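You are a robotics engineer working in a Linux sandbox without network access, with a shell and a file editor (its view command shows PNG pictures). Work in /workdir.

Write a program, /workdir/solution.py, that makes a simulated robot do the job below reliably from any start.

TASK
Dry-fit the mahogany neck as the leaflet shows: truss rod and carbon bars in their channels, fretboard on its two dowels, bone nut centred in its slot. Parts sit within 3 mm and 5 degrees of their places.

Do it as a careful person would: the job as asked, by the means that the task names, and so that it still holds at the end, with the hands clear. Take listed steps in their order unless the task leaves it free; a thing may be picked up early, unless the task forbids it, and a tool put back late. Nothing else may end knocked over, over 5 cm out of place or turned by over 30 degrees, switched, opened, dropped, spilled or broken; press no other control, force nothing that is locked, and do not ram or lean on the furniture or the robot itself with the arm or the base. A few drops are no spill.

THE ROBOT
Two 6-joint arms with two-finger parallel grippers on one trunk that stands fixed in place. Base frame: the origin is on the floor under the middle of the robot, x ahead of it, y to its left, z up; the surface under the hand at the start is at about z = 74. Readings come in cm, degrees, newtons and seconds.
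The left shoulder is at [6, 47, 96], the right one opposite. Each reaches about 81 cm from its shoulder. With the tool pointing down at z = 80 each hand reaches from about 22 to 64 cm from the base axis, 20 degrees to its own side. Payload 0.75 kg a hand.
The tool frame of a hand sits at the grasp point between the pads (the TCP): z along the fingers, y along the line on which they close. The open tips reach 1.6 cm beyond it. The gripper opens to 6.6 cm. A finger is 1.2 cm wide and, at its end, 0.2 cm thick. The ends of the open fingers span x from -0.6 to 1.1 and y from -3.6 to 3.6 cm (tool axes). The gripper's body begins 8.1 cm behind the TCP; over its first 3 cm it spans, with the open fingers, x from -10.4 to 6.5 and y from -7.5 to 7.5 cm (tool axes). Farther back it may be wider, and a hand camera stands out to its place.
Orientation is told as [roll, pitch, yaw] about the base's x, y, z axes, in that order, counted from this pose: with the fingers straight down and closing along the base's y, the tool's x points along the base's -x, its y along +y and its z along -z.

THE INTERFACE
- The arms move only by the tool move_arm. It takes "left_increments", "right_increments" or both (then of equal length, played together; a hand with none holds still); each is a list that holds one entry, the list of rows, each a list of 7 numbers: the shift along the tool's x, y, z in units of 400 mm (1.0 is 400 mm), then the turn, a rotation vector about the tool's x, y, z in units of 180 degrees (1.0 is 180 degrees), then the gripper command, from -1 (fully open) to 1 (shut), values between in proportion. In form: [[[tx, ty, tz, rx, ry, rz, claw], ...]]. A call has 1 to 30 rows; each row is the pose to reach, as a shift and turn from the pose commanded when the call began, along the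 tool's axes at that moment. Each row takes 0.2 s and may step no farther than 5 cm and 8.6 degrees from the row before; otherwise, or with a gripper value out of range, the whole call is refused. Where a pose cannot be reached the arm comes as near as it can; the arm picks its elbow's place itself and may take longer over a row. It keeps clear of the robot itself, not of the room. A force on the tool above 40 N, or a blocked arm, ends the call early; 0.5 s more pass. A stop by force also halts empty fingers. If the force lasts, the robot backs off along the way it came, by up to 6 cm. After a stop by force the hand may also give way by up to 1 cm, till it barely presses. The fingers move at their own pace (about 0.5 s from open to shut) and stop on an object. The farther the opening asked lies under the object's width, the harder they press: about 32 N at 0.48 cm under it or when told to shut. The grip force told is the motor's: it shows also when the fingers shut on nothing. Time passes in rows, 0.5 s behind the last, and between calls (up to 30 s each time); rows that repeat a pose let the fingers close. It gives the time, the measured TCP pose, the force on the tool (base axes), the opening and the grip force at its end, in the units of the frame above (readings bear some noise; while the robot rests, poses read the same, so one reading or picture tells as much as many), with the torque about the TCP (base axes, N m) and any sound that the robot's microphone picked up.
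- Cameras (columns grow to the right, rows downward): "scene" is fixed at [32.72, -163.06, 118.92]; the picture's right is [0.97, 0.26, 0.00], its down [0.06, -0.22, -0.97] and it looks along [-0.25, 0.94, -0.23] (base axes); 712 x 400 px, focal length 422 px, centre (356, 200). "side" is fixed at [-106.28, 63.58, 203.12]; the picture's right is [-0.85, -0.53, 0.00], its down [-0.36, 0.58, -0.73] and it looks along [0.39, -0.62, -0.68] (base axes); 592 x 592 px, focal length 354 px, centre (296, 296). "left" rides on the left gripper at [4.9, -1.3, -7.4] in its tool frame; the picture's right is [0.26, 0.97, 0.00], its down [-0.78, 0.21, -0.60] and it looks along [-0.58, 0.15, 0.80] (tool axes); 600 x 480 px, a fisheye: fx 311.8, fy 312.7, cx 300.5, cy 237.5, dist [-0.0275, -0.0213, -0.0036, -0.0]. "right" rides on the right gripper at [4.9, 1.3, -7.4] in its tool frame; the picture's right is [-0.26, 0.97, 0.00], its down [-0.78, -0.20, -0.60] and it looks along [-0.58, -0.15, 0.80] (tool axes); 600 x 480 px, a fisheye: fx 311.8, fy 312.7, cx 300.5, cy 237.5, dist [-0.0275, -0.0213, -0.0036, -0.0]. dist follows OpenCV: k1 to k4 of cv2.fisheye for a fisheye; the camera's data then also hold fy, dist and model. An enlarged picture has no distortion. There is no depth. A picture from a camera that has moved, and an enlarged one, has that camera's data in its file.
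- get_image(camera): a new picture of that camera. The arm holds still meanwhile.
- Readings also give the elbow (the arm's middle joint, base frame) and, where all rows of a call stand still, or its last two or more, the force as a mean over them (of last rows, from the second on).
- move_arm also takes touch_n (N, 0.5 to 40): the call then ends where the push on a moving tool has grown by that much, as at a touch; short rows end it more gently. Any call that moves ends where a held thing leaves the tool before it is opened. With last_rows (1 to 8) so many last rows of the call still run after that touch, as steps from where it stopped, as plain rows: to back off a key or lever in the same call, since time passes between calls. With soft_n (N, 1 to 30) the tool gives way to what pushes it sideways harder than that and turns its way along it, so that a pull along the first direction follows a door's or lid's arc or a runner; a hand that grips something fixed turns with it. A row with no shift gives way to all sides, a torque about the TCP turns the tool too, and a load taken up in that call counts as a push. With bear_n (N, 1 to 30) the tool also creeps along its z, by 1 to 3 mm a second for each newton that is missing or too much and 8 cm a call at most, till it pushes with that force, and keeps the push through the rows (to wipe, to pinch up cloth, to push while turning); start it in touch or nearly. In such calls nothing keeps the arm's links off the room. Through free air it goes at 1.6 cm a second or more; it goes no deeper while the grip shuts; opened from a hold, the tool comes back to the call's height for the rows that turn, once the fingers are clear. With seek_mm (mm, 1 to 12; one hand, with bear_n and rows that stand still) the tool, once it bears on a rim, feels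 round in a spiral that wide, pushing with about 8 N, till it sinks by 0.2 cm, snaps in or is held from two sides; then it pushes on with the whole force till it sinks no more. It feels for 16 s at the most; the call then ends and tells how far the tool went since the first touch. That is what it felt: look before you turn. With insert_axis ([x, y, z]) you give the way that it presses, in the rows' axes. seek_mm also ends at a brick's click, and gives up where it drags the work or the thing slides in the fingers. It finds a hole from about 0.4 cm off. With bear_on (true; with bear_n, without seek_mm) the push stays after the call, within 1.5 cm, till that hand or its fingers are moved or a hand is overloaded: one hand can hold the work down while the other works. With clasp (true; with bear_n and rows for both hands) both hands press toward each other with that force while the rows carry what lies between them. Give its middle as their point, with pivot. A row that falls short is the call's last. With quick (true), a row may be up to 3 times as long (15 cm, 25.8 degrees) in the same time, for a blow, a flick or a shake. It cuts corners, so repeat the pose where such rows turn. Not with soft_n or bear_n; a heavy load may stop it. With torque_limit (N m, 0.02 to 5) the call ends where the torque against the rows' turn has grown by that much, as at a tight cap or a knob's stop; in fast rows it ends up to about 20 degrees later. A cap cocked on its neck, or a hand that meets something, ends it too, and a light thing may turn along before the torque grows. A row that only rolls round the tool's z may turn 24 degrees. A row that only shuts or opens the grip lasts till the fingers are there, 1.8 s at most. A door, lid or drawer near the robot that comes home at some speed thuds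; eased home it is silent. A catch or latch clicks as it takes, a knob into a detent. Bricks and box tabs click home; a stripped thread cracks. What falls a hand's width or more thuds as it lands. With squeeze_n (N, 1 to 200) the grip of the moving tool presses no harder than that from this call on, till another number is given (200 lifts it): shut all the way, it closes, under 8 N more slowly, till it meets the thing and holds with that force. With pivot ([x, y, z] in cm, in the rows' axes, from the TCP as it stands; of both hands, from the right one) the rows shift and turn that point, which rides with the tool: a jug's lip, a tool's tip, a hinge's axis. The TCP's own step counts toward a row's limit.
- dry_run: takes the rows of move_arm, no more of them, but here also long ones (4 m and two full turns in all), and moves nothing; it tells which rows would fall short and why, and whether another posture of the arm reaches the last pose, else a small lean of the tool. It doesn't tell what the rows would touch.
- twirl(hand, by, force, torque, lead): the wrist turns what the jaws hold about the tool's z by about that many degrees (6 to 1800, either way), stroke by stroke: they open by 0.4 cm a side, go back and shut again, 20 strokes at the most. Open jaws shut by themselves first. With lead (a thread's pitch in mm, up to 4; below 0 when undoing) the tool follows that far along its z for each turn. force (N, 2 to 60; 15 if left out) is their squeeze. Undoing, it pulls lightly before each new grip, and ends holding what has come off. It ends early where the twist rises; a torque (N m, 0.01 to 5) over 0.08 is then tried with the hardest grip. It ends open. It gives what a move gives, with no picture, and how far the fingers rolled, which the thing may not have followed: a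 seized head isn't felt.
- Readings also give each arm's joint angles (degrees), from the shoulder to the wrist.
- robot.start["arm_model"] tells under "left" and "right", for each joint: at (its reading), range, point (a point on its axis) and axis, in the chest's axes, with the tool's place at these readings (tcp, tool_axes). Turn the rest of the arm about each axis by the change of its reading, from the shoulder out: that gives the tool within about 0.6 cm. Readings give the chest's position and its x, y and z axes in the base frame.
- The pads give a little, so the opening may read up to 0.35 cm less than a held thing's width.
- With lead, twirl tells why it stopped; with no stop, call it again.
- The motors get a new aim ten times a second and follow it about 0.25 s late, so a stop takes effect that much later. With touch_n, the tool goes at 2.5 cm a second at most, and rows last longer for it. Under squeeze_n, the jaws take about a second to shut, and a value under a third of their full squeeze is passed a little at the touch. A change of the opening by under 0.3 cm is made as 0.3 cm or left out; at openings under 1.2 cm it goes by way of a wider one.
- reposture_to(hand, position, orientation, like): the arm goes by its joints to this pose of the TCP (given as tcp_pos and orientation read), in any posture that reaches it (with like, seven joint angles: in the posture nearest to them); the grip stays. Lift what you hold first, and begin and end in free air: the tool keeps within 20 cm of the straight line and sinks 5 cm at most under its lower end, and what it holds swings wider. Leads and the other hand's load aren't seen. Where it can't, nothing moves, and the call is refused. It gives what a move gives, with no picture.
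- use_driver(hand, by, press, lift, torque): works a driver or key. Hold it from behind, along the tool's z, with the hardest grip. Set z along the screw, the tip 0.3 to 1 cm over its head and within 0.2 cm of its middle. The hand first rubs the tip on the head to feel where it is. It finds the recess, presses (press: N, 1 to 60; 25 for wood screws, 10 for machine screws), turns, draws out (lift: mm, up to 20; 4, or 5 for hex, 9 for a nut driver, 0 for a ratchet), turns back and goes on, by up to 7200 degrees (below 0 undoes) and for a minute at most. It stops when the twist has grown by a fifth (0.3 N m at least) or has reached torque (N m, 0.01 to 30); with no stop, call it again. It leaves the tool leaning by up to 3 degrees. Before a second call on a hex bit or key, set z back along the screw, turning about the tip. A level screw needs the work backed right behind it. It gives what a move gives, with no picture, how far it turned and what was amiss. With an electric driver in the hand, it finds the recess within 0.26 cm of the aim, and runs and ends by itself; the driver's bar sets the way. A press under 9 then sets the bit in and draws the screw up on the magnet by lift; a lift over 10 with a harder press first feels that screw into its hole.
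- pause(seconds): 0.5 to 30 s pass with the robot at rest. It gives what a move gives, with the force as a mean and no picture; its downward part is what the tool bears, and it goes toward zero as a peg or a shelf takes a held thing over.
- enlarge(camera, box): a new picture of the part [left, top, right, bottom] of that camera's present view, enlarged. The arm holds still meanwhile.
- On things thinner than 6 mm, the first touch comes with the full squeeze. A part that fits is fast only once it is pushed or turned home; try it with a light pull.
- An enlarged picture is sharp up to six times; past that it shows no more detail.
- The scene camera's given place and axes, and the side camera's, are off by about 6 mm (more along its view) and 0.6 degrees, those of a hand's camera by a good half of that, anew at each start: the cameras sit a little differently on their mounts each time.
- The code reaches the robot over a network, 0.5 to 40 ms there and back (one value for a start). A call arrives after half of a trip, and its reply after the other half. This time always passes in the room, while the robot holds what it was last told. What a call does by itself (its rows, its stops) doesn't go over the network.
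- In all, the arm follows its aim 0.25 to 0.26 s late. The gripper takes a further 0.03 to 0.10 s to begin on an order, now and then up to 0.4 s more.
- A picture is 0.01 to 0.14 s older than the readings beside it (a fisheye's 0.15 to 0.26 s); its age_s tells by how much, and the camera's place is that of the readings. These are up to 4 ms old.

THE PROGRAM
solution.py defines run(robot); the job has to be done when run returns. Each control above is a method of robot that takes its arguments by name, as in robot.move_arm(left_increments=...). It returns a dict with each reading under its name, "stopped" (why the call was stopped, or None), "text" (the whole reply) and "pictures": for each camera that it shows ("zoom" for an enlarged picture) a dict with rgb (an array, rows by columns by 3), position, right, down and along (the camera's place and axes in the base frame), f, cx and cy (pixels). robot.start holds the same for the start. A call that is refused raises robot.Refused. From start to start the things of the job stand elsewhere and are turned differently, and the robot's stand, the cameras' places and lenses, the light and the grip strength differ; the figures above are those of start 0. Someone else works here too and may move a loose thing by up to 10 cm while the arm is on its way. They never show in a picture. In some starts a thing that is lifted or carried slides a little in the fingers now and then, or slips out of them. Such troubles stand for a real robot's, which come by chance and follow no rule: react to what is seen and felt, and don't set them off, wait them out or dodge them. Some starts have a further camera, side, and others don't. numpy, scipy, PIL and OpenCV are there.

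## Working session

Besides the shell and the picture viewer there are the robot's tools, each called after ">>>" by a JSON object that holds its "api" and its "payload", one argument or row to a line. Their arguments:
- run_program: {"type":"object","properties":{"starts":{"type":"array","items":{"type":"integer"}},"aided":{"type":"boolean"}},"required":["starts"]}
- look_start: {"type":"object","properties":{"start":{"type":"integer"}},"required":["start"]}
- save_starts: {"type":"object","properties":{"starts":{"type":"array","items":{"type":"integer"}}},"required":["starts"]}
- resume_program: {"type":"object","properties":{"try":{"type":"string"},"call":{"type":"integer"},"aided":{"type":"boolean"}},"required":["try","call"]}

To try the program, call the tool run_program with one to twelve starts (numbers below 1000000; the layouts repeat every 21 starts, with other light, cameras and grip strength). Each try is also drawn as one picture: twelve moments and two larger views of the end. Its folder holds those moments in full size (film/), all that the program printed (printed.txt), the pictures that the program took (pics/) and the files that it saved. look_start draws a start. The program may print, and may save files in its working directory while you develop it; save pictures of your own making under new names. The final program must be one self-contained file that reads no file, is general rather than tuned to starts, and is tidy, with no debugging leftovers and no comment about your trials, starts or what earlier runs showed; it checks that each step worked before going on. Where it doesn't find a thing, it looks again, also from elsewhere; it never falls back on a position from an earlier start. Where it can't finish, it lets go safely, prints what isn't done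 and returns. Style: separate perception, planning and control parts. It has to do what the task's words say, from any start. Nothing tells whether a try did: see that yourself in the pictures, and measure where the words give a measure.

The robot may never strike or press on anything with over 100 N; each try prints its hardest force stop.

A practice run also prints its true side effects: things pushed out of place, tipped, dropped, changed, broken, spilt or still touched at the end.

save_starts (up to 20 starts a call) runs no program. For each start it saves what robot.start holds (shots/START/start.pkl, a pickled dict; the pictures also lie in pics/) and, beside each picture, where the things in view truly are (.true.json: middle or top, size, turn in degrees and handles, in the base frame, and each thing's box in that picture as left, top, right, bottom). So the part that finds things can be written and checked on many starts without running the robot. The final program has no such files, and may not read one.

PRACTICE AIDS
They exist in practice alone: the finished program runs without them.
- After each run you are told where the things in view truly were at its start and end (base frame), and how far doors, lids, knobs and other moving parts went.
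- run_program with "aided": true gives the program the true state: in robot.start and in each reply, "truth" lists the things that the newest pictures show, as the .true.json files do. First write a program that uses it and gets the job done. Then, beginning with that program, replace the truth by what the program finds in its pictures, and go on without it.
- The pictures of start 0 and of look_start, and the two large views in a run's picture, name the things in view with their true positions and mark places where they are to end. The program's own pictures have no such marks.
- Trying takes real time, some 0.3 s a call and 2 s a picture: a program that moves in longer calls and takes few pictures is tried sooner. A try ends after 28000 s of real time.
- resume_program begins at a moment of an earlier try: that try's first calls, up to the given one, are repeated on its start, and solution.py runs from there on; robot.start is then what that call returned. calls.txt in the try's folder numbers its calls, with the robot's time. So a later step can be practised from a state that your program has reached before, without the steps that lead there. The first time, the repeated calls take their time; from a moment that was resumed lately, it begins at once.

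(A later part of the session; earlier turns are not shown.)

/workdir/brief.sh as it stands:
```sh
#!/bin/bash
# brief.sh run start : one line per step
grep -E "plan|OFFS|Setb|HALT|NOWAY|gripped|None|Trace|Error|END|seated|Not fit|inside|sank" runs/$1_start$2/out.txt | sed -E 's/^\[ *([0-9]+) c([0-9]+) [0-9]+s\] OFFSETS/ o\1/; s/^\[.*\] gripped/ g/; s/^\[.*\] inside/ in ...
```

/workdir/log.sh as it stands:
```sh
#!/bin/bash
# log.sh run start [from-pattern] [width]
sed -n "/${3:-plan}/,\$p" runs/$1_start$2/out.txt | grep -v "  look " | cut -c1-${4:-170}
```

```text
truly, at the end (base frame, cm): blue truss rod middle [58.0, -20.8, 76.6], turned -90.0 degrees; carbon bar middle [56.8, -18.9, 76.7], turned -90.0 degrees; carbon bar middle [59.1, -18.9, 76.7], turned -90.0 degrees; dotted fretboard middle [58.0, -18.9, 77.4], turned -90.0 degrees; black dowel middle [59.2, 2.8, 76.8], turned 84.0 degrees; bone top nut middle [58.1, 4.9, 77.4], turned 0.0 degrees; gold speed knob middle [42.7, -52.3, 76.5], turned 90.0 degrees; brown pickup box right lid wing middle [43.3, 45.7, 74.1], turned to 0.0 degrees (shut 90.0, open 0.0); gold speed knob middle [42.7, -57.5, 76.5], turned 90.0 degrees; brown pickup box right back ear middle [42.2, 56.4, 74.1], turned to 0.0 degrees (shut 90.0, open 0.0); gold speed knob middle [48.5, -52.3, 76.5], turned 90.0 degrees; rod rest middle [42.7, -21.0, 74.8], turned -91.0 degrees; cream switch tip middle [48.5, -57.5, 77.0], turned 90.0 degrees; gold speed knob middle [42.7, -62.7, 76.5], turned 90.0 degrees; brown pickup box lid flap middle [54.5, 36.2, 74.1], turned to 0.0 degrees (shut 90.0, open 0.0); thumbwheel post middle [54.3, -52.5, 76.5], turned 90.0 degrees
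truly, parts that move: brown pickup box lid flap turns from 90 (shut) to 0 (open) degrees: 0 at the start, 0 to 0 on the way, 0 at the end; brown pickup box right lid wing turns from 90 (shut) to 0 (open) degrees: 0 at the start, 0 to 0 on the way, 0 at the end; brown pickup box right back ear turns from 90 (shut) to 0 (open) degrees: 0 at the start, 0 to 0 on the way, 0 at the end; brown pickup box lid turns from 90 (shut) to 0 (open) degrees: 0 at the start, 0 to 0 on the way, 0 at the end; brown pickup box right side turns from 90 (shut) to 0 (open) degrees: 0 at the start, 0 to 0 on the way, 0 at the end; brown pickup box left lid wing turns from 90 (shut) to 0 (open) degrees: 0 at the start, 0 to 0 on the way, 0 at the end; brown pickup box back wall turns from 90 (shut) to 0 (open) degrees: -0 at the start, -0 to -0 on the way, -0 at the end; brown pickup box left back ear turns from 90 (shut) to 0 (open) degrees: 0 at the start, 0 to 0 on the way, 0 at the end

start 68: the program ran to its end; ended at 1954 s after 1300 calls; force stops 0; side effects: none; picture: runs/037_start68/film.png
truly, at the start (base frame, cm): blue truss rod middle [49.9, -21.6, 75.8], turned -93.0 degrees; carbon bar middle [41.5, -21.2, 75.7], turned -93.0 degrees; carbon bar middle [45.7, -21.4, 75.7], turned -93.0 degrees; dotted fretboard middle [69.4, -21.9, 75.7], turned -90.0 degrees; black dowel middle [37.0, 18.0, 74.9], turned 50.0 degrees; black dowel middle [52.6, 5.7, 74.9], turned 41.0 degrees; bone top nut middle [47.7, -10.8, 75.5], turned -96.0 degrees; dowel block middle [44.5, 9.0, 75.0], turned -90.0 degrees; rod rest middle [45.7, -21.4, 74.8], turned -93.0 degrees; mahogany neck middle [58.0, -15.4, 76.0], turned -90.0 degrees; gold speed knob middle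 [42.7, -57.3, 76.5], turned 90.0 degrees; gold speed knob middle [42.7, -62.5, 76.5], turned 90.0 degrees; brown pickup box lid flap middle [54.5, 31.2, 74.1], turned to 0.0 degrees (shut 90.0, open 0.0)
truly, at the end (base frame, cm): blue truss rod middle [58.0, -26.0, 76.6], turned -90.0 degrees; carbon bar middle [56.8, -24.1, 76.7], turned -90.0 degrees; carbon bar middle [59.1, -24.1, 76.7], turned -90.0 degrees; dotted fretboard middle [58.0, -24.2, 77.4], turned -90.0 degrees; black dowel middle [59.3, -2.4, 76.8], turned 135.0 degrees; bone top nut middle [58.1, 0.2, 77.3], turned -180.0 degrees; brown pickup box right lid wing middle [43.3, 40.7, 74.1], turned to 0.0 degrees (shut 90.0, open 0.0); gold speed knob middle [42.7, -57.3, 76.5], turned 90.0 degrees; gold speed knob middle [42.7, -62.5, 76.5], turned 90.0 degrees; rod rest middle [45.6, -21.4, 74.8], turned -92.0 degrees; gold speed knob middle [48.5, -57.3, 76.5], turned 90.0 degrees; brown pickup box right side middle [42.2, 62.2, 74.1], turned to 0.0 degrees (shut 90.0, open 0.0); brown pickup box lid middle [54.5, 41.0, 74.1], turned to 0.0 degrees (shut 90.0, open 0.0); brown pickup box lid flap middle [54.5, 31.2, 74.1], turned to 0.0 degrees (shut 90.0, open 0.0); cream switch tip middle [48.5, -62.5, 77.0], turned 90.0 degrees; brown pickup box back wall middle [54.5, 51.3, 74.1], turned to -0.0 degrees (shut 90.0, open 0.0)
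truly, parts that move: brown pickup box lid flap turns from 90 (shut) to 0 (open) degrees: 0 at the start, 0 to 0 on the way, 0 at the end; brown pickup box right lid wing turns from 90 (shut) to 0 (open) degrees: 0 at the start, 0 to 0 on the way, 0 at the end; brown pickup box right back ear turns from 90 (shut) to 0 (open) degrees: 0 at the start, 0 to 0 on the way, 0 at the end; brown pickup box right side turns from 90 (shut) to 0 (open) degrees: 0 at the start, 0 to 0 on the way, 0 at the end; brown pickup box lid turns from 90 (shut) to 0 (open) degrees: 0 at the start, 0 to 0 on the way, 0 at the end; brown pickup box back wall turns from 90 (shut) to 0 (open) degrees: -0 at the start, -0 to -0 on the way, -0 at the end; brown pickup box left lid wing turns from 90 (shut) to 0 (open) degrees: 0 at the start, 0 to 0 on the way, 0 at the end

start 69: the program ran to its end; ended at 1454 s after 928 calls; force stops 0; side effects: none; picture: runs/037_start69/film.png
truly, at the start (base frame, cm): blue truss rod middle [41.5, -3.3, 75.8], turned -91.0 degrees; carbon bar middle [33.1, -3.2, 75.7], turned -91.0 degrees; carbon bar middle [37.3, -3.2, 75.7], turned -91.0 degrees; dotted fretboard middle [64.1, -2.0, 75.7], turned -91.0 degrees; black dowel middle [45.4, 20.0, 74.9], turned 20.0 degrees; black dowel middle [32.9, 19.4, 74.9], turned -76.0 degrees; bone top nut middle [62.0, 11.3, 76.6], turned -54.0 degrees; dowel block middle [39.5, 29.0, 75.0], turned -90.0 degrees; rod rest middle [37.3, -3.2, 74.8], turned -91.0 degrees; gold speed knob middle [37.7, -37.3, 76.5], turned 90.0 degrees; gold speed knob middle [43.5, -37.3, 76.5], turned 90.0 degrees; mahogany neck middle [53.0, 4.6, 76.0], turned -90.0 degrees; thumbwheel post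 middle [49.3, -37.5, 76.5], turned 90.0 degrees; gold speed knob middle [37.7, -42.5, 76.5], turned 90.0 degrees; cream switch tip middle [43.5, -42.5, 77.0], turned 90.0 degrees; tailpiece stud middle [54.5, -37.5, 76.3], turned 90.0 degrees
truly, at the end (base frame, cm): blue truss rod middle [53.0, -5.8, 76.6], turned -90.0 degrees; carbon bar middle [54.1, -3.9, 76.7], turned -90.0 degrees; carbon bar middle [51.9, -3.9, 76.7], turned -90.0 degrees; dotted fretboard middle [52.9, -4.0, 77.4], turned -90.0 degrees; black dowel middle [54.2, 17.8, 76.9], turned 4.0 degrees; bone top nut middle [53.0, 19.9, 77.4], turned -180.0 degrees; gold speed knob middle [37.7, -37.3, 76.5], turned 90.0 degrees; gold speed knob middle [37.7, -42.5, 76.5], turned 90.0 degrees; gold speed knob middle [37.7, -47.7, 76.5], turned 90.0 degrees; cream switch tip middle [43.5, -42.5, 77.0], turned 90.0 degrees; gold speed knob middle [43.5, -37.3, 76.5], turned 90.0 degrees; dowel block middle [39.5, 29.0, 75.0], turned -90.0 degrees; knurled switch nut middle [43.5, -47.7, 76.7], turned 90.0 degrees; thumbwheel post middle [49.3, -37.5, 76.5], turned 90.0 degrees; thumbwheel post middle [49.3, -42.5, 76.5], turned 90.0 degrees; cream switch ring middle [49.3, -47.7, 76.6], turned -90.0 degrees
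truly, parts that move: brown pickup box right lid wing turns from 90 (shut) to 0 (open) degrees: 0 at the start, 0 to 0 on the way, 0 at the end; brown pickup box lid flap turns from 90 (shut) to 0 (open) degrees: 0 at the start, 0 to 0 on the way, 0 at the end; brown pickup box lid turns from 90 (shut) to 0 (open) degrees: 0 at the start, 0 to 0 on the way, 0 at the end; brown pickup box right back ear turns from 90 (shut) to 0 (open) degrees: 0 at the start, 0 to 0 on the way, 0 at the end; brown pickup box left lid wing turns from 90 (shut) to 0 (open) degrees: 0 at the start, 0 to 0 on the way, 0 at the end; brown pickup box back wall turns from 90 (shut) to 0 (open) degrees: -0 at the start, -0 to -0 on the way, -0 at the end

start 74: the program ran to its end; ended at 3204 s after 1931 calls; force stops 0; side effects: none; picture: runs/037_start74/film.png
truly, at the start (base frame, cm): blue truss rod middle [40.7, -27.0, 75.8], turned -90.0 degrees; carbon bar middle [32.3, -26.9, 75.7], turned -90.0 degrees; carbon bar middle [36.5, -27.0, 75.7], turned -90.0 degrees; dotted fretboard middle [59.9, -32.1, 75.7], turned -90.0 degrees; black dowel middle [36.2, 14.3, 74.9], turned -35.0 degrees; black dowel middle [38.3, 0.4, 74.9], turned -84.0 degrees; bone top nut middle [26.9, -9.8, 74.6], turned -92.0 degrees; dowel block middle [33.1, 0.1, 75.0], turned -72.0 degrees; rod rest middle [36.5, -27.0, 74.8], turned -90.0 degrees; mahogany neck middle [48.0, -20.4, 76.0], turned -90.0 degrees; fretboard rest middle [59.9, -32.1, 74.7], turned -90.0 degrees; thumbwheel post middle [44.3, -62.5, 76.5], turned 90.0 degrees; gold speed knob middle [38.5, -62.3, 76.5], turned 90.0 degrees; tailpiece stud middle [49.5, -62.5, 76.3], turned 90.0 degrees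; gold speed knob middle [32.7, -62.3, 76.5], turned 90.0 degrees; cream switch tip middle [38.5, -67.5, 77.0], turned 90.0 degrees
truly, at the end (base frame, cm): blue truss rod middle [48.0, -30.9, 76.6], turned -90.0 degrees; carbon bar middle [46.9, -29.0, 76.7], turned -90.0 degrees; carbon bar middle [49.2, -29.0, 76.7], turned -90.0 degrees; dotted fretboard middle [47.9, -29.1, 77.4], turned -90.0 degrees; bone top nut middle [27.3, -10.0, 74.6], turned -96.0 degrees; brown pickup box right back ear middle [32.2, 46.4, 74.1], turned to 0.0 degrees (shut 90.0, open 0.0); brown pickup box right lid wing middle [33.3, 35.7, 74.1], turned to 0.0 degrees (shut 90.0, open 0.0); rod rest middle [36.5, -26.9, 74.8], turned -90.0 degrees; brown pickup box right side middle [32.2, 57.2, 74.1], turned to 0.0 degrees (shut 90.0, open 0.0); brown pickup box lid middle [44.5, 36.0, 74.1], turned to 0.0 degrees (shut 90.0, open 0.0); brown pickup box back wall middle [44.5, 46.3, 74.1], turned to -0.0 degrees (shut 90.0, open 0.0); gold speed knob middle [32.7, -62.3, 76.5], turned 90.0 degrees; brown pickup box lid flap middle [44.5, 26.2, 74.1], turned to 0.0 degrees (shut 90.0, open 0.0); gold speed knob middle [38.5, -62.3, 76.5], turned 90.0 degrees; brown pickup box middle [44.5, 57.2, 74.1], turned -180.0 degrees; gold speed knob middle [32.7, -67.5, 76.5], turned 90.0 degrees
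truly, parts that move: brown pickup box right back ear turns from 90 (shut) to 0 (open) degrees: 0 at the start, 0 to 0 on the way, 0 at the end; brown pickup box right lid wing turns from 90 (shut) to 0 (open) degrees: 0 at the start, 0 to 0 on the way, 0 at the end; brown pickup box right side turns from 90 (shut) to 0 (open) degrees: 0 at the start, 0 to 0 on the way, 0 at the end; brown pickup box lid turns from 90 (shut) to 0 (open) degrees: 0 at the start, 0 to 0 on the way, 0 at the end; brown pickup box back wall turns from 90 (shut) to 0 (open) degrees: -0 at the start, -0 to -0 on the way, -0 at the end; brown pickup box lid flap turns from 90 (shut) to 0 (open) degrees: 0 at the start, 0 to 0 on the way, 0 at the end; brown pickup box left lid wing turns from 90 (shut) to 0 (open) degrees: 0 at the start, 0 to 0 on the way, 0 at the end; brown pickup box left back ear turns from 90 (shut) to 0 (open) degrees: 0 at the start, 0 to 0 on the way, 0 at the end

start 77: the program ran to its end; ended at 1823 s after 1161 calls; force stops 0; side effects: none; picture: runs/037_start77/film.png
truly, at the start (base frame, cm): blue truss rod middle [36.1, -23.2, 75.8], turned -89.0 degrees; carbon bar middle [27.7, -23.3, 75.7], turned -89.0 degrees; carbon bar middle [31.9, -23.2, 75.7], turned -89.0 degrees; dotted fretboard middle [61.4, -25.8, 75.7], turned -82.0 degrees; black dowel middle [29.2, 2.5, 74.9], turned -136.0 degrees; bone top nut middle [26.6, -13.0, 75.5], turned 79.0 degrees; rod rest middle [31.9, -23.2, 74.8], turned -89.0 degrees; mahogany neck middle [48.0, -15.4, 76.0], turned -90.0 degrees; dowel block middle [34.5, 9.0, 75.0], turned -90.0 degrees; fretboard rest middle [61.4, -25.8, 74.7], turned -82.0 degrees; thumbwheel post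 middle [44.3, -57.5, 76.5], turned 90.0 degrees; gold speed knob middle [38.5, -57.3, 76.5], turned 90.0 degrees; tailpiece stud middle [49.5, -57.5, 76.3], turned 90.0 degrees; gold speed knob middle [32.7, -57.3, 76.5], turned 90.0 degrees; cream switch tip middle [38.5, -62.5, 77.0], turned 90.0 degrees; thumbwheel post middle [44.3, -62.5, 76.5], turned 90.0 degrees
truly, at the end (base frame, cm): blue truss rod middle [48.0, -25.9, 76.6], turned -90.0 degrees; carbon bar middle [46.8, -24.0, 76.7], turned -90.0 degrees; carbon bar middle [49.2, -24.0, 76.7], turned -90.0 degrees; dotted fretboard middle [48.0, -24.2, 77.4], turned -90.0 degrees; black dowel middle [49.2, -2.4, 76.8], turned -153.0 degrees; bone top nut middle [48.0, -0.2, 77.4], turned -180.0 degrees; brown pickup box right lid wing middle [33.3, 40.7, 74.1], turned to 0.0 degrees (shut 90.0, open 0.0); brown pickup box right back ear middle [32.2, 51.4, 74.1], turned to 0.0 degrees (shut 90.0, open 0.0); gold speed knob middle [32.7, -57.3, 76.5], turned 90.0 degrees; rod rest middle [31.8, -23.2, 74.8], turned -89.0 degrees; brown pickup box lid middle [44.5, 41.0, 74.1], turned to 0.0 degrees (shut 90.0, open 0.0); gold speed knob middle [38.5, -57.3, 76.5], turned 90.0 degrees; brown pickup box lid flap middle [44.5, 31.2, 74.1], turned to 0.0 degrees (shut 90.0, open 0.0); gold speed knob middle [32.7, -62.5, 76.5], turned 90.0 degrees; brown pickup box back wall middle [44.5, 51.3, 74.1], turned to -0.0 degrees (shut 90.0, open 0.0); brown pickup box right side middle [32.2, 62.2, 74.1], turned to 0.0 degrees (shut 90.0, open 0.0)
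truly, parts that move: brown pickup box right lid wing turns from 90 (shut) to 0 (open) degrees: 0 at the start, 0 to 0 on the way, 0 at the end; brown pickup box right back ear turns from 90 (shut) to 0 (open) degrees: 0 at the start, 0 to 0 on the way, 0 at the end; brown pickup box lid turns from 90 (shut) to 0 (open) degrees: 0 at the start, 0 to 0 on the way, 0 at the end; brown pickup box lid flap turns from 90 (shut) to 0 (open) degrees: 0 at the start, 0 to 0 on the way, 0 at the end; brown pickup box back wall turns from 90 (shut) to 0 (open) degrees: -0 at the start, -0 to -0 on the way, -0 at the end; brown pickup box right side turns from 90 (shut) to 0 (open) degrees: 0 at the start, 0 to 0 on the way, 0 at the end; brown pickup box left lid wing turns from 90 (shut) to 0 (open) degrees: 0 at the start, 0 to 0 on the way, 0 at the end; brown pickup box left back ear turns from 90 (shut) to 0 (open) degrees: 0 at the start, 0 to 0 on the way, 0 at the end

start 78: the program ran to its end; ended at 1460 s after 929 calls; force stops 0; side effects: none; picture: runs/037_start78/film.png
truly, at the start (base frame, cm): blue truss rod middle [43.0, -26.5, 75.8], turned -89.0 degrees; carbon bar middle [34.6, -26.6, 75.7], turned -89.0 degrees; carbon bar middle [38.8, -26.5, 75.7], turned -89.0 degrees; dotted fretboard middle [66.4, -31.8, 75.7], turned -83.0 degrees; black dowel middle [44.0, 10.1, 74.9], turned -106.0 degrees; black dowel middle [30.4, -4.0, 74.9], turned 123.0 degrees; bone top nut middle [36.1, -23.5, 74.6], turned -63.0 degrees; dowel block middle [39.5, 4.0, 75.0], turned -90.0 degrees; rod rest middle [38.8, -26.5, 74.8], turned -89.0 degrees; mahogany neck middle [53.0, -20.4, 76.0], turned -90.0 degrees; gold speed knob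 middle [37.7, -62.3, 76.5], turned 90.0 degrees; gold speed knob middle [43.5, -62.3, 76.5], turned 90.0 degrees; thumbwheel post middle [49.3, -62.5, 76.5], turned 90.0 degrees; fretboard rest middle [66.4, -31.8, 74.7], turned -83.0 degrees; tailpiece stud middle [54.5, -62.5, 76.3], turned 90.0 degrees; cream switch tip middle [43.5, -67.5, 77.0], turned 90.0 degrees
truly, at the end (base frame, cm): blue truss rod middle [53.0, -30.9, 76.6], turned -90.0 degrees; carbon bar middle [51.9, -29.0, 76.7], turned -90.0 degrees; carbon bar middle [54.2, -29.0, 76.7], turned -90.0 degrees; dotted fretboard middle [53.0, -29.1, 77.4], turned -90.0 degrees; black dowel middle [54.2, -7.3, 76.8], turned -96.0 degrees; bone top nut middle [53.1, -5.2, 77.4], turned -180.0 degrees; brown pickup box right back ear middle [37.2, 46.4, 74.1], turned to 0.0 degrees (shut 90.0, open 0.0); brown pickup box right lid wing middle [38.3, 35.7, 74.1], turned to 0.0 degrees (shut 90.0, open 0.0); rod rest middle [38.8, -26.5, 74.8], turned -89.0 degrees; brown pickup box right side middle [37.2, 57.2, 74.1], turned to 0.0 degrees (shut 90.0, open 0.0); gold speed knob middle [37.7, -62.3, 76.5], turned 90.0 degrees; brown pickup box lid middle [49.5, 36.0, 74.1], turned to 0.0 degrees (shut 90.0, open 0.0); brown pickup box back wall middle [49.5, 46.3, 74.1], turned to -0.0 degrees (shut 90.0, open 0.0); gold speed knob middle [43.5, -62.3, 76.5], turned 90.0 degrees; brown pickup box lid flap middle [49.5, 26.2, 74.1], turned to 0.0 degrees (shut 90.0, open 0.0); gold speed knob middle [37.7, -67.5, 76.5], turned 90.0 degrees
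truly, parts that move: brown pickup box right back ear turns from 90 (shut) to 0 (open) degrees: 0 at the start, 0 to 0 on the way, 0 at the end; brown pickup box right lid wing turns from 90 (shut) to 0 (open) degrees: 0 at the start, 0 to 0 on the way, 0 at the end; brown pickup box right side turns from 90 (shut) to 0 (open) degrees: 0 at the start, 0 to 0 on the way, 0 at the end; brown pickup box lid turns from 90 (shut) to 0 (open) degrees: 0 at the start, 0 to 0 on the way, 0 at the end; brown pickup box back wall turns from 90 (shut) to 0 (open) degrees: -0 at the start, -0 to -0 on the way, -0 at the end; brown pickup box lid flap turns from 90 (shut) to 0 (open) degrees: 0 at the start, 0 to 0 on the way, 0 at the end; brown pickup box left lid wing turns from 90 (shut) to 0 (open) degrees: 0 at the start, 0 to 0 on the way, 0 at the end; brown pickup box left back ear turns from 90 (shut) to 0 (open) degrees: 0 at the start, 0 to 0 on the way, 0 at the end

start 79: the program ran to its end; ended at 1799 s after 1204 calls; force stops 0; side effects: none; picture: runs/037_start79/film.png
truly, at the start (base frame, cm): blue truss rod middle [47.8, -32.7, 75.8], turned -90.0 degrees; carbon bar middle [39.4, -32.8, 75.7], turned -90.0 degrees; carbon bar middle [43.6, -32.7, 75.7], turned -90.0 degrees; dotted fretboard middle [68.1, -19.3, 75.7], turned -89.0 degrees; black dowel middle [35.7, -1.9, 74.9], turned 45.0 degrees; black dowel middle [35.9, 1.2, 74.9], turned -71.0 degrees; bone top nut middle [49.9, 3.9, 74.6], turned 99.0 degrees; rod rest middle [43.6, -32.7, 74.8], turned -90.0 degrees; dowel block middle [44.5, 4.0, 75.0], turned -90.0 degrees; mahogany neck middle [58.0, -20.4, 76.0], turned -90.0 degrees; gold speed knob middle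 [42.7, -62.3, 76.5], turned 90.0 degrees; gold speed knob middle [48.5, -62.3, 76.5], turned 90.0 degrees; thumbwheel post middle [54.3, -62.5, 76.5], turned 90.0 degrees; cream switch tip middle [48.5, -67.5, 77.0], turned 90.0 degrees; gold speed knob middle [42.7, -67.5, 76.5], turned 90.0 degrees; fretboard rest middle [68.1, -19.3, 74.7], turned -89.0 degrees
truly, at the end (base frame, cm): blue truss rod middle [58.0, -30.8, 76.6], turned -90.0 degrees; carbon bar middle [56.8, -28.9, 76.7], turned -90.0 degrees; carbon bar middle [59.1, -29.0, 76.7], turned -90.0 degrees; dotted fretboard middle [57.9, -29.0, 77.4], turned -90.0 degrees; bone top nut middle [49.8, 3.8, 74.2], turned 93.0 degrees; brown pickup box right back ear middle [42.2, 46.4, 74.1], turned to 0.0 degrees (shut 90.0, open 0.0); brown pickup box right lid wing middle [43.3, 35.7, 74.1], turned to 0.0 degrees (shut 90.0, open 0.0); rod rest middle [43.7, -32.7, 74.8], turned -90.0 degrees; brown pickup box right side middle [42.2, 57.2, 74.1], turned to 0.0 degrees (shut 90.0, open 0.0); gold speed knob middle [42.7, -62.3, 76.5], turned 90.0 degrees; brown pickup box lid middle [54.5, 36.0, 74.1], turned to 0.0 degrees (shut 90.0, open 0.0); brown pickup box back wall middle [54.5, 46.3, 74.1], turned to -0.0 degrees (shut 90.0, open 0.0); gold speed knob middle [48.5, -62.3, 76.5], turned 90.0 degrees; gold speed knob middle [42.7, -67.5, 76.5], turned 90.0 degrees; brown pickup box lid flap middle [54.5, 26.2, 74.1], turned to 0.0 degrees (shut 90.0, open 0.0); brown pickup box right front ear middle [42.2, 67.9, 74.1], turned to -0.0 degrees (shut 90.0, open 0.0)
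truly, parts that move: brown pickup box right back ear turns from 90 (shut) to 0 (open) degrees: 0 at the start, 0 to 0 on the way, 0 at the end; brown pickup box right lid wing turns from 90 (shut) to 0 (open) degrees: 0 at the start, 0 to 0 on the way, 0 at the end; brown pickup box right side turns from 90 (shut) to 0 (open) degrees: 0 at the start, 0 to 0 on the way, 0 at the end; brown pickup box lid turns from 90 (shut) to 0 (open) degrees: 0 at the start, 0 to 0 on the way, 0 at the end; brown pickup box back wall turns from 90 (shut) to 0 (open) degrees: -0 at the start, -0 to -0 on the way, -0 at the end; brown pickup box lid flap turns from 90 (shut) to 0 (open) degrees: 0 at the start, 0 to 0 on the way, 0 at the end; brown pickup box left lid wing turns from 90 (shut) to 0 (open) degrees: 0 at the start, 0 to 0 on the way, 0 at the end; brown pickup box left back ear turns from 90 (shut) to 0 (open) degrees: 0 at the start, 0 to 0 on the way, 0 at the end

start 80: the program ran to its end; ended at 1465 s after 986 calls; force stops 0; side effects: none; picture: runs/037_start80/film.png
truly, at the start (base frame, cm): blue truss rod middle [47.9, -23.6, 75.8], turned -92.0 degrees; carbon bar middle [39.5, -23.3, 75.7], turned -92.0 degrees; carbon bar middle [43.7, -23.5, 75.7], turned -92.0 degrees; dotted fretboard middle [68.7, -18.7, 75.7], turned -87.0 degrees; black dowel middle [48.8, 19.0, 74.9], turned 64.0 degrees; bone top nut middle [38.1, -0.6, 74.6], turned -157.0 degrees; dowel block middle [44.5, 9.0, 75.0], turned -90.0 degrees; rod rest middle [43.7, -23.5, 74.8], turned -92.0 degrees; mahogany neck middle [58.0, -15.4, 76.0], turned -90.0 degrees; gold speed knob middle [42.7, -57.3, 76.5], turned 90.0 degrees; brown pickup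 box lid flap middle [54.5, 31.2, 74.1], turned to 0.0 degrees (shut 90.0, open 0.0); brown pickup box right lid wing middle [43.3, 40.7, 74.1], turned to 0.0 degrees (shut 90.0, open 0.0); gold speed knob middle [42.7, -62.5, 76.5], turned 90.0 degrees; fretboard rest middle [68.7, -18.7, 74.7], turned -87.0 degrees
truly, at the end (base frame, cm): blue truss rod middle [58.0, -25.9, 76.6], turned -90.0 degrees; carbon bar middle [56.8, -24.1, 76.7], turned -90.0 degrees; carbon bar middle [59.1, -24.1, 76.7], turned -90.0 degrees; dotted fretboard middle [58.0, -24.2, 77.4], turned -90.0 degrees; black dowel middle [59.2, -2.4, 76.8], turned 119.0 degrees; bone top nut middle [57.9, -0.2, 77.4], turned 179.0 degrees; brown pickup box right lid wing middle [43.3, 40.7, 74.1], turned to 0.0 degrees (shut 90.0, open 0.0); brown pickup box right back ear middle [42.2, 51.4, 74.1], turned to 0.0 degrees (shut 90.0, open 0.0); gold speed knob middle [42.7, -57.3, 76.5], turned 90.0 degrees; rod rest middle [43.7, -23.5, 74.8], turned -92.0 degrees; gold speed knob middle [42.7, -62.5, 76.5], turned 90.0 degrees; gold speed knob middle [48.5, -57.3, 76.5], turned 90.0 degrees; brown pickup box right side middle [42.2, 62.2, 74.1], turned to 0.0 degrees (shut 90.0, open 0.0); brown pickup box lid middle [54.5, 41.0, 74.1], turned to 0.0 degrees (shut 90.0, open 0.0); brown pickup box lid flap middle [54.5, 31.2, 74.1], turned to 0.0 degrees (shut 90.0, open 0.0); cream switch tip middle [48.5, -62.5, 77.0], turned 90.0 degrees
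truly, parts that move: brown pickup box lid flap turns from 90 (shut) to 0 (open) degrees: 0 at the start, 0 to 0 on the way, 0 at the end; brown pickup box right lid wing turns from 90 (shut) to 0 (open) degrees: 0 at the start, 0 to 0 on the way, 0 at the end; brown pickup box right back ear turns from 90 (shut) to 0 (open) degrees: 0 at the start, 0 to 0 on the way, 0 at the end; brown pickup box right side turns from 90 (shut) to 0 (open) degrees: 0 at the start, 0 to 0 on the way, 0 at the end; brown pickup box lid turns from 90 (shut) to 0 (open) degrees: 0 at the start, 0 to 0 on the way, 0 at the end; brown pickup box back wall turns from 90 (shut) to 0 (open) degrees: -0 at the start, -0 to -0 on the way, -0 at the end; brown pickup box left lid wing turns from 90 (shut) to 0 (open) degrees: 0 at the start, 0 to 0 on the way, 0 at the end; brown pickup box left back ear turns from 90 (shut) to 0 (open) degrees: 0 at the start, 0 to 0 on the way, 0 at the end

start 83: the program ran to its end; ended at 1525 s after 958 calls; force stops 0; side effects: none; picture: runs/037_start83/film.png
truly, at the start (base frame, cm): blue truss rod middle [39.7, -25.8, 75.8], turned -90.0 degrees; carbon bar middle [31.3, -25.8, 75.7], turned -90.0 degrees; carbon bar middle [35.5, -25.8, 75.7], turned -90.0 degrees; dotted fretboard middle [61.9, -23.3, 75.7], turned -90.0 degrees; black dowel middle [40.5, 10.7, 74.9], turned -55.0 degrees; black dowel middle [26.2, 5.9, 74.9], turned -141.0 degrees; bone top nut middle [34.9, 13.9, 74.6], turned 170.0 degrees; dowel block middle [34.5, 4.0, 75.0], turned -90.0 degrees; rod rest middle [35.5, -25.8, 74.8], turned -90.0 degrees; mahogany neck middle [48.0, -20.4, 76.0], turned -90.0 degrees; brown pickup box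 lid flap middle [44.5, 26.2, 74.1], turned to 0.0 degrees (shut 90.0, open 0.0); brown pickup box right lid wing middle [33.2, 35.7, 74.1], turned to 0.0 degrees (shut 90.0, open 0.0); brown pickup box lid middle [44.5, 36.1, 74.1], turned to 0.0 degrees (shut 90.0, open 0.0); fretboard rest middle [61.9, -23.3, 74.7], turned -90.0 degrees; brown pickup box left lid wing middle [55.7, 35.7, 74.1], turned to 0.0 degrees (shut 90.0, open 0.0)
truly, at the end (base frame, cm): blue truss rod middle [48.0, -31.1, 76.6], turned -90.0 degrees; carbon bar middle [49.2, -29.1, 76.7], turned -90.0 degrees; carbon bar middle [46.9, -29.1, 76.7], turned -90.0 degrees; dotted fretboard middle [48.0, -29.1, 77.4], turned -90.0 degrees; black dowel middle [49.3, -7.3, 76.8], turned -109.0 degrees; bone top nut middle [48.1, -5.2, 77.4], turned 0.0 degrees; brown pickup box right lid wing middle [33.2, 35.7, 74.1], turned to 0.0 degrees (shut 90.0, open 0.0); brown pickup box right back ear middle [32.2, 46.4, 74.1], turned to 0.0 degrees (shut 90.0, open 0.0); rod rest middle [35.5, -25.8, 74.8], turned -90.0 degrees; brown pickup box right side middle [32.2, 57.2, 74.1], turned to 0.0 degrees (shut 90.0, open 0.0); brown pickup box lid middle [44.5, 36.1, 74.1], turned to 0.0 degrees (shut 90.0, open 0.0); brown pickup box back wall middle [44.5, 46.4, 74.1], turned to -0.0 degrees (shut 90.0, open 0.0); gold speed knob middle [32.7, -62.3, 76.5], turned 90.0 degrees; brown pickup box lid flap middle [44.5, 26.2, 74.1], turned to 0.0 degrees (shut 90.0, open 0.0); gold speed knob middle [38.5, -62.3, 76.5], turned 90.0 degrees; brown pickup box middle [44.5, 57.2, 74.1], turned -180.0 degrees
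truly, parts that move: brown pickup box lid flap turns from 90 (shut) to 0 (open) degrees: 0 at the start, 0 to 0 on the way, 0 at the end; brown pickup box right lid wing turns from 90 (shut) to 0 (open) degrees: 0 at the start, 0 to 0 on the way, 0 at the end; brown pickup box lid turns from 90 (shut) to 0 (open) degrees: 0 at the start, 0 to 0 on the way, 0 at the end; brown pickup box left lid wing turns from 90 (shut) to 0 (open) degrees: 0 at the start, 0 to 0 on the way, 0 at the end; brown pickup box right back ear turns from 90 (shut) to 0 (open) degrees: 0 at the start, 0 to 0 on the way, 0 at the end; brown pickup box right side turns from 90 (shut) to 0 (open) degrees: 0 at the start, 0 to 0 on the way, 0 at the end; brown pickup box back wall turns from 90 (shut) to 0 (open) degrees: -0 at the start, -0 to -0 on the way, -0 at the end; brown pickup box left back ear turns from 90 (shut) to 0 (open) degrees: 0 at the start, 0 to 0 on the way, 0 at the end
```

```bash
cd /workdir
for s in 63 64 65 67 68 69 74 77 78 79 80 83; do echo "== $s: $(grep -E 'Setb|HALT|seated\.|Not fit|Error' runs/037_start$s/out.txt | cut -c1-110 | tr '\n' '|')"; done
```

```text
== 63: All parts are seated.|
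== 64: Setback: the fretboard is not where it should be.|All parts are seated.|
== 65: Setback: the nut does not go in.|Setback: the nut does not go in.|Setback: the nut does not go in.|      land 27/-59 41/14 16/-3Not fitted: nut.|
== 67: All parts are seated.|
== 68: Setback: the nut is not where it should be.|Setback: the nut was not found.|Setback: the nut is not where it should be.|Not fitted: nut.|
== 69: All parts are seated.|
== 74: Setback: the nut does not go in.|Setback: the nut does not go in.|Setback: the nut does not go in.|      land 8/-49 42/-10 16/-10Not fitted: nut.|
== 77: All parts are seated.|
== 78: All parts are seated.|
== 79: Setback: the nut is out of reach.|Setback: the nut is out of reach.|Setback: the nut is out of reach.|Not fitted: nut.|
== 80: [195 c700 1382s] HALT right row 5 (right hand): the held thing left the tool; the commanded pose is now the me|Setback: the right arm stopped: stopped in row 5 (right hand): the held thing left the tool; the commanded pos|All parts are seated.|
== 83: All parts are seated.|
```

```bash
cd /workdir; for s in 65 74 68; do echo == $s; ./brief.sh 037 $s 150 | sed -n '/plan nut/,$p' | cut -c1-420 | tail -14; done
```

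```text
== 65
[231 c819 1687s] plan nut right cost 3.9 q [16 43 100 61 60 -137] [54 67 43 -54 50 84] to (.00 15.28 3.40) y90.0
 g .37 33N in .09 o251 [.15 .03 .26] [.15 .02 .22] [.14 .02 .24] in .05 o262 [.17 -.02 .26] [.17 .01 .22] [.16 -.02 .24] in .04 in -.0 in .1 o285 [.07 -.01 .31] [.08 .01 .22] [.05 -.03 .26] in -.04 in .08 o302 [.14 .02 .37] [.14 .01 .21] [.1 .01 .29]
Setback: the nut does not go in.
[330 c1193 2239s] plan nut right cost 3.5 q [16 44 101 63 59 -138] [53 68 40 -54 50 82] to (.00 15.28 3.40) y90.0
 g .37 33N s 0N[.08 .36 -.12] in -.03 in .1 o356 [.13 -.01 .31] [.13 0 .28] [.12 -.03 .29] s 0N[.04 .34 -.1] in -.01 in -.06 s 0N[.11 .26 -.14] in -.04 in -.01 in .06 o391 [.13 -.01 .29] [.13 0 .26] [.12 -.01 .28]
Setback: the nut does not go in.
[419 c1563 2752s] plan nut right cost 3.5 q [17 43 101 62 59 -135] [53 68 40 -54 50 82] to (.00 15.28 3.40) y90.0
 g .37 34N in -.04 in .02 in -.04 in .0 in .08 o463 [.07 .02 .32] [.07 0 .25] [.05 -.01 .29] in .05 o474 [.1 .18 .32] [.1 .21 .33] [.1 .2 .33] in -.02
Setback: the nut does not go in.
      land 27/-59 41/14 16/-3Not fitted: nut.
[484 c1818 3113s] END
== 74
[251 c924 1777s] plan nut right cost 1.1 q [65 45 83 -10 72 -17] [50 51 63 -20 55 -119] to (.00 15.28 3.40) y-90.0
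 g .39 28N in -.06 in .02 in -.01 in -.07 in .01 in -.07 in .0
Setback: the nut does not go in.
[330 c1267 2277s] plan nut right cost 1.1 q [65 45 83 -10 72 -16] [51 51 64 -21 54 -119] to (.00 15.28 3.40) y-90.0
 g .39 28N in -.01 in -.01 in .01 in -.04 in -.02 in -.07 in .0
Setback: the nut does not go in.
[409 c1641 2850s] plan nut right cost 1.1 q [65 45 82 -10 72 -15] [51 51 64 -21 54 -119] to (.00 15.28 3.40) y-90.0
 g .39 28N in -.01 in .05 o435 [.07 -.15 .26] [.07 -.15 .28] [.06 -.17 .27] in .06 o446 [.1 -.19 .22] [.09 -.15 .3] [.07 -.2 .26] in -.03 in .04 o463 [.12 -.22 .24] [.12 -.2 .29] [.11 -.23 .27] in -.03 in .06 o480 [-.02 -.16 .23] [-.02 -.17 .27] [-.03 -.18 .25]
Setback: the nut does not go in.
      land 8/-49 42/-10 16/-10Not fitted: nut.
[484 c1931 3343s] END
== 68
[224 c765 1520s] plan nut right cost 1.7 q [29 45 90 71 39 -114] [58 48 75 -23 50 68] to (-20.00 12.00 .60) y90.0
Setback: the nut is not where it should be.
[258 c891 1680s] found nut None
[259 c891 1680s] plan fretboard right cost .4 q [33 36 92 -1 49 122] [23 57 50 0 75 110] to (.00 -8.54 3.40) y-.0
 g 4.99 28N o278 [0 .12 .08] [-.21 .13 .56] [-.1 .14 .28] o283 [-.01 .26 .08] [-.09 .26 .09] [-.05 .27 .05] o293 [-.06 .15 .12] [-.17 .15 .19] [-.12 .16 .07] o298 [-.05 .11 .05] [-.16 .11 .1] [-.11 .12 .08]
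Setback: the nut was not found.
[322 c1148 2029s] plan nut right cost .3 q [35 48 71 14 58 121] [53 52 65 0 65 -130] to (-20.00 12.00 .60) y-90.0
 g .38 27N
[332 c1190 2091s] plan nut left cost 3.5 q [-71 55 72 59 50 69] [-51 68 40 44 49 105] to (.00 15.28 3.40) y-90.0
 g .38 27N s 0N[.02 .03 -.35] in .25 o352 [-.04 .07 .09] [-.04 .07 .05] [-.02 .08 .07] o357 [0 -.06 .1] [0 -.05 .08] [.01 .33 .03] s 0N[-.03 -.03 -.64]
Setback: the nut is not where it should be.
Not fitted: nut.
[362 c1300 2232s] END
```

```bash
cd /workdir; cat hooks.py | head -75; ./log.sh 037 65 'plan nut' 210 | head -24
```

```text
import sys,pickle,time,os,traceback
sys.stdout=open('out.txt','w',buffering=1)
np.set_printoptions(precision=2,suppress=True,linewidth=200)
cv2.setNumThreads(1)
try:
    import ctypes
        for _n in('scipy_openblas_set_num_threads64_','scipy_openblas_set_num_threads','openblas_set_num_threads'):
            if hasattr(ctypes.CDLL(_l),_n):getattr(ctypes.CDLL(_l),_n)(1)
except Exception as _e:print(_e)
T0=time.time();os.makedirs('dbg',exist_ok=True);NOTE=[0]
def _l(v,n=2):return '['+' '.join('%g'%(round(x,n)+0) for x in np.ravel(v))+']'
def _tw(t):return _l(t[:3])+_l(t[3:]/DEG,1)
def _pp(p):return '(%.2f %.2f %.2f) y%.1f p%.1f r%.1f'%(*origin(p),np.arctan2(-p[0,1],p[1,1])/DEG,np.arcsin(p[2,1].clip(-1,1))/DEG,np.arcsin(-p[2,0].clip(-1,1))/DEG) if p is not None else 'None'
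def _vd(v):return vars(v)|dict(screens=[(s.corners,s.planes) for s in v.screens],fingers=[f.corners for f in v.fingers])
def _say(*a):
    if LAND[0]:print();LAND[0]=0
    print(f'[{NOTE[0]:3d} c{CALLS[0]} {time.time()-T0:.0f}s]',*a)
def _note(self,kind,*a):
    if kind=='land':
        k,m=a
        if k==0:print('      land',end='')
        print(' %.0f'%(abs(m[:,:2]).max()*100)+'/%.0f'%(m[np.abs(m[:,2]).argmax(),2]*100),end='');LAND[0]=1;return
    if kind=='sank':print('   sank %.0fN%s'%(a[0],_l(a[1])),end='');LAND[0]=1;return
    if kind=='state':
        pickle.dump(dict(hands=[{k:v for k,v in vars(h).items() if k not in('robot','partner','linkage','calibration','held')}|dict(cal={k:v for k,v in vars(h.calibration).items() if k!='linkage'}) for h in self.hands],parts=[(p.place,p.goal) for p in self.parts],leaflet=self.leaflet.corners,stands=[self.stands.get(s) for s in(BLOCK,ROD_REST,BOARD_REST)],surveys=self.surveys),open(f'dbg/state_{CALLS[0]}.pkl','wb'));return
    if kind=='noway':
        h,G=a;_say('NOWAY',h.side,'q',(h.q/DEG).round(),'other',(h.partner.q/DEG).round(),[(h.calibration.joints(g)/DEG).round().tolist() for g in G[:2]],origin(G[0]) if G else '');return
    if LAND[0]:print();LAND[0]=0
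    NOTE[0]+=1
    if kind in('look','first'):
        hand,views,fit=a[:3];t=tw(twist_between(np.eye(4),fit.place,origin(hand.tool)))
        _say(f'  {kind} {hand.side} n{len(views)} sup {fit.support:.2f}/{fit.count} x {fit.cross_support:.2f}/{fit.cross_count} d',t,np.round(a[3:],2),'eye',views[0].eye.round(0))
    elif kind in('measure','inspect'):
        hand,views,fit,p=a;k=p if kind=='inspect' else p.kind
        d=_tw(twist_between(p.place,fit.place,origin(p.place))) if kind=='measure' else ''
        _say(f'{kind} {k.name} sup {fit.support:.2f}/{fit.count} x {fit.cross_support:.2f}/{fit.cross_count}',_pp(fit.place),'d',d,'w %.2f'%hand.opening,_true(k,fit.place))
        pickle.dump(dict(views=[_vd(v) for v in views],place=fit.place,kind=k.name,guess=getattr(p,'place',None)),open(f'dbg/{NOTE[0]:03d}.pkl','wb'))
    elif kind=='side':
        V,g=a;o=[]
        for ys in (np.arange(-17,-8.,.5),np.arange(17,8.,-.5)):o+=['%.1f/%.1f'%(black_share(V,carry(g,[(0,y,.3) for y in ys]))[0],black_share(V,carry(g,[(x,y,.5) for y in ys for x in(-.18,.18)]))[1])]
        _say('OFFSETS side',*o,_true(BAR_KIND,g));pickle.dump(dict(views=[_vd(v) for v in V],place=g,kind=BAR_KIND.name,guess=None),open(f'dbg/{NOTE[0]:03d}.pkl','wb'))
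    elif kind=='mount':_say('mount',_tw(a[0]),a[1:])
    elif kind=='found':_say('found',a[0].kind.name,_pp(a[0].place))
    elif kind=='candidate':_say('  cand',a[0].name,'%.2f q%.2f/%d'%(a[1],a[2].quality,a[2].count),_pp(a[2].place))
    elif kind=='plan':
        p,t=a
        if not t.hand:return _say('plan',p.kind.name,'NONE')
        g=t.grasp['tool'];J=t.hand.calibration.joints
        _say('plan',p.kind.name,t.hand.side,'cost %.1f'%t.cost,'tip',_l(point(g,TIP)),'z',_l(g[:3,2]),'y',_l(g[:3,1]),'q',_l(J(t.start@g)/DEG,0),_l(J(t.goal@g)/DEG,0),'to',_pp(t.goal).split(' p')[0])
    elif kind=='gripped':_say('gripped %.2f %.0fN'%(a[0].opening,a[0].squeeze))
    elif kind=='sunk':
        h,p,g,stop=a;_say('sunk stop %.2f'%stop,'by readings',(carry(h.tool@p.hold,p.kind.marks)-carry(g,p.kind.marks)).round(2).tolist())
    elif kind=='offsets':
        p,o=a;_say('OFFSETS' if p.hold is not None else 'hover',*map(_l,o))
    elif kind=='halt':_say('HALT',a[0].side,(a[1]['stopped'] or '')[11:95],a[1][a[0].side+'_ft_force'],[k for k in a[1] if 'reach' in k],'tip',_l(point(a[0].tool,TIP)))
    else:_say(kind,*a)
LAND=[0];CALLS=[0]
Workshop.note=_note;Hand.note=_note;Fitter.PATIENCE=3
class _Robot:
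    def __init__(s,r):s._r=r;s.start=r.start;s.Refused=r.Refused
    def __getattr__(s,n):
        CALLS[0]+=1;f=getattr(s._r,n)
        def g(**k):
            r=f(**k);t=r.get('truth')
            if t and r.get('pictures'):_truth(t)
            return r
        return g
TR={};NECK0=[]
def _truth(t):
    t=t['things'] if isinstance(t,dict) else t
    for nm in('truss rod','carbon bar','black dowel','dotted fretboard','top nut','mahogany neck'):
        L=[e for e in t if e['name'].endswith(nm)]
        if L:TR[nm]=(CALLS[0],L)
    if not NECK0 and 'mahogany neck' in TR:NECK0.append(TR['mahogany neck'][1][0])
[231 c819 1687s] plan nut right cost 3.9 tip [0 1.18 0.59] z [0 -0.77 -0.64] y [1 0 0] q [16 43 100 61 60 -137] [54 67 43 -54 50 84] to (0.00 15.28 3.40) y90.0
[235 c833 1703s] measure nut sup 0.78/478 x 0.74/121 (-16.41 -3.97 0.66) y-160.8 p-0.0 r3.9 d [0.08 0.05 -0.04][1.3 -2.7 -0.1] w 1.51 T[-16.4 -4 0.6] y199 t0
      land 4/-11 51/16 18/-3 7/11      land 3/7 4/-2
[236 c840 1708s] gripped 0.37 33N
[240 c856 1736s] measure nut sup 0.76/195 x 0.73/73 (-0.01 15.02 4.45) y89.8 p0.5 r2.2 d [-0.1 -0.02 0.04][-1 0.4 0] w 0.37 T[-0.1 15.1 4.4] y90 t2
      land 15/9 60/-151 11/-6
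[244 c869 1751s] measure nut sup 0.76/196 x 0.73/67 (0.12 15.37 4.45) y90.1 p-0.7 r0.0 d [0.02 0.02 0][-0.2 -0.3 0.6] w 0.37 T[0 15.4 4.4] y90 t1
      land 12/-58 10/20 2/-9 5/-5 6/-13 4/-16 1/-4
[245 c875 1761s] hover [0.01 0 0.24] [0.01 -0.01 0.19] [0 0 0.21]
[246 c877 1764s] inside 0.09
[250 c888 1793s] measure nut sup 0.81/167 x 0.84/64 (0.15 15.30 3.64) y90.1 p-0.5 r-0.0 d [-0.01 0.01 -0.01][0.1 0.2 0.2] w 0.37 T[0.1 15.3 3.6] y90 t1
[251 c888 1793s] OFFSETS [0.15 0.03 0.26] [0.15 0.02 0.22] [0.14 0.02 0.24]
      land 10/-12 72/-212 6/5
[255 c904 1816s] measure nut sup 0.79/199 x 0.75/69 (0.05 15.45 4.41) y89.6 p-0.7 r-1.2 d [0.02 0 -0.01][0.1 -0.1 -0.1] w 0.37 T[0 15.5 4.4] y89 t2
      land 23/-53 11/4 11/-8 6/-29 11/9 5/-16 9/13 5/18 4/-13 4/-7
[256 c913 1833s] hover [0.02 -0.04 0.27] [0.02 -0.03 0.22] [0.01 -0.06 0.25]
[257 c915 1836s] inside 0.05
[261 c926 1860s] measure nut sup 0.79/184 x 0.88/64 (0.17 15.26 3.64) y89.5 p-0.6 r-0.9 d [-0.02 -0.01 -0.02][-0.3 0.2 -0.2] w 0.37 T[0.1 15.3 3.6] y90 t2
[262 c926 1860s] OFFSETS [0.17 -0.02 0.26] [0.17 0.01 0.22] [0.16 -0.02 0.24]
      land 13/-11 65/-220 8/-9
[266 c942 1882s] measure nut sup 0.71/200 x 0.71/70 (0.08 15.35 4.45) y90.0 p-1.2 r-1.5 d [0.02 -0.01 0.02][0.3 -0.4 0.1] w 0.37 T[0 15.4 4.4] y90 t3
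      land 9/-60 11/-5 16/-23 7/8 15/13 8/-4
[267 c947 1890s] hover [0.08 -0.01 0.24] [0.08 -0.01 0.17] [0.05 -0.03 0.21]
[268 c949 1893s] inside 0.04
```

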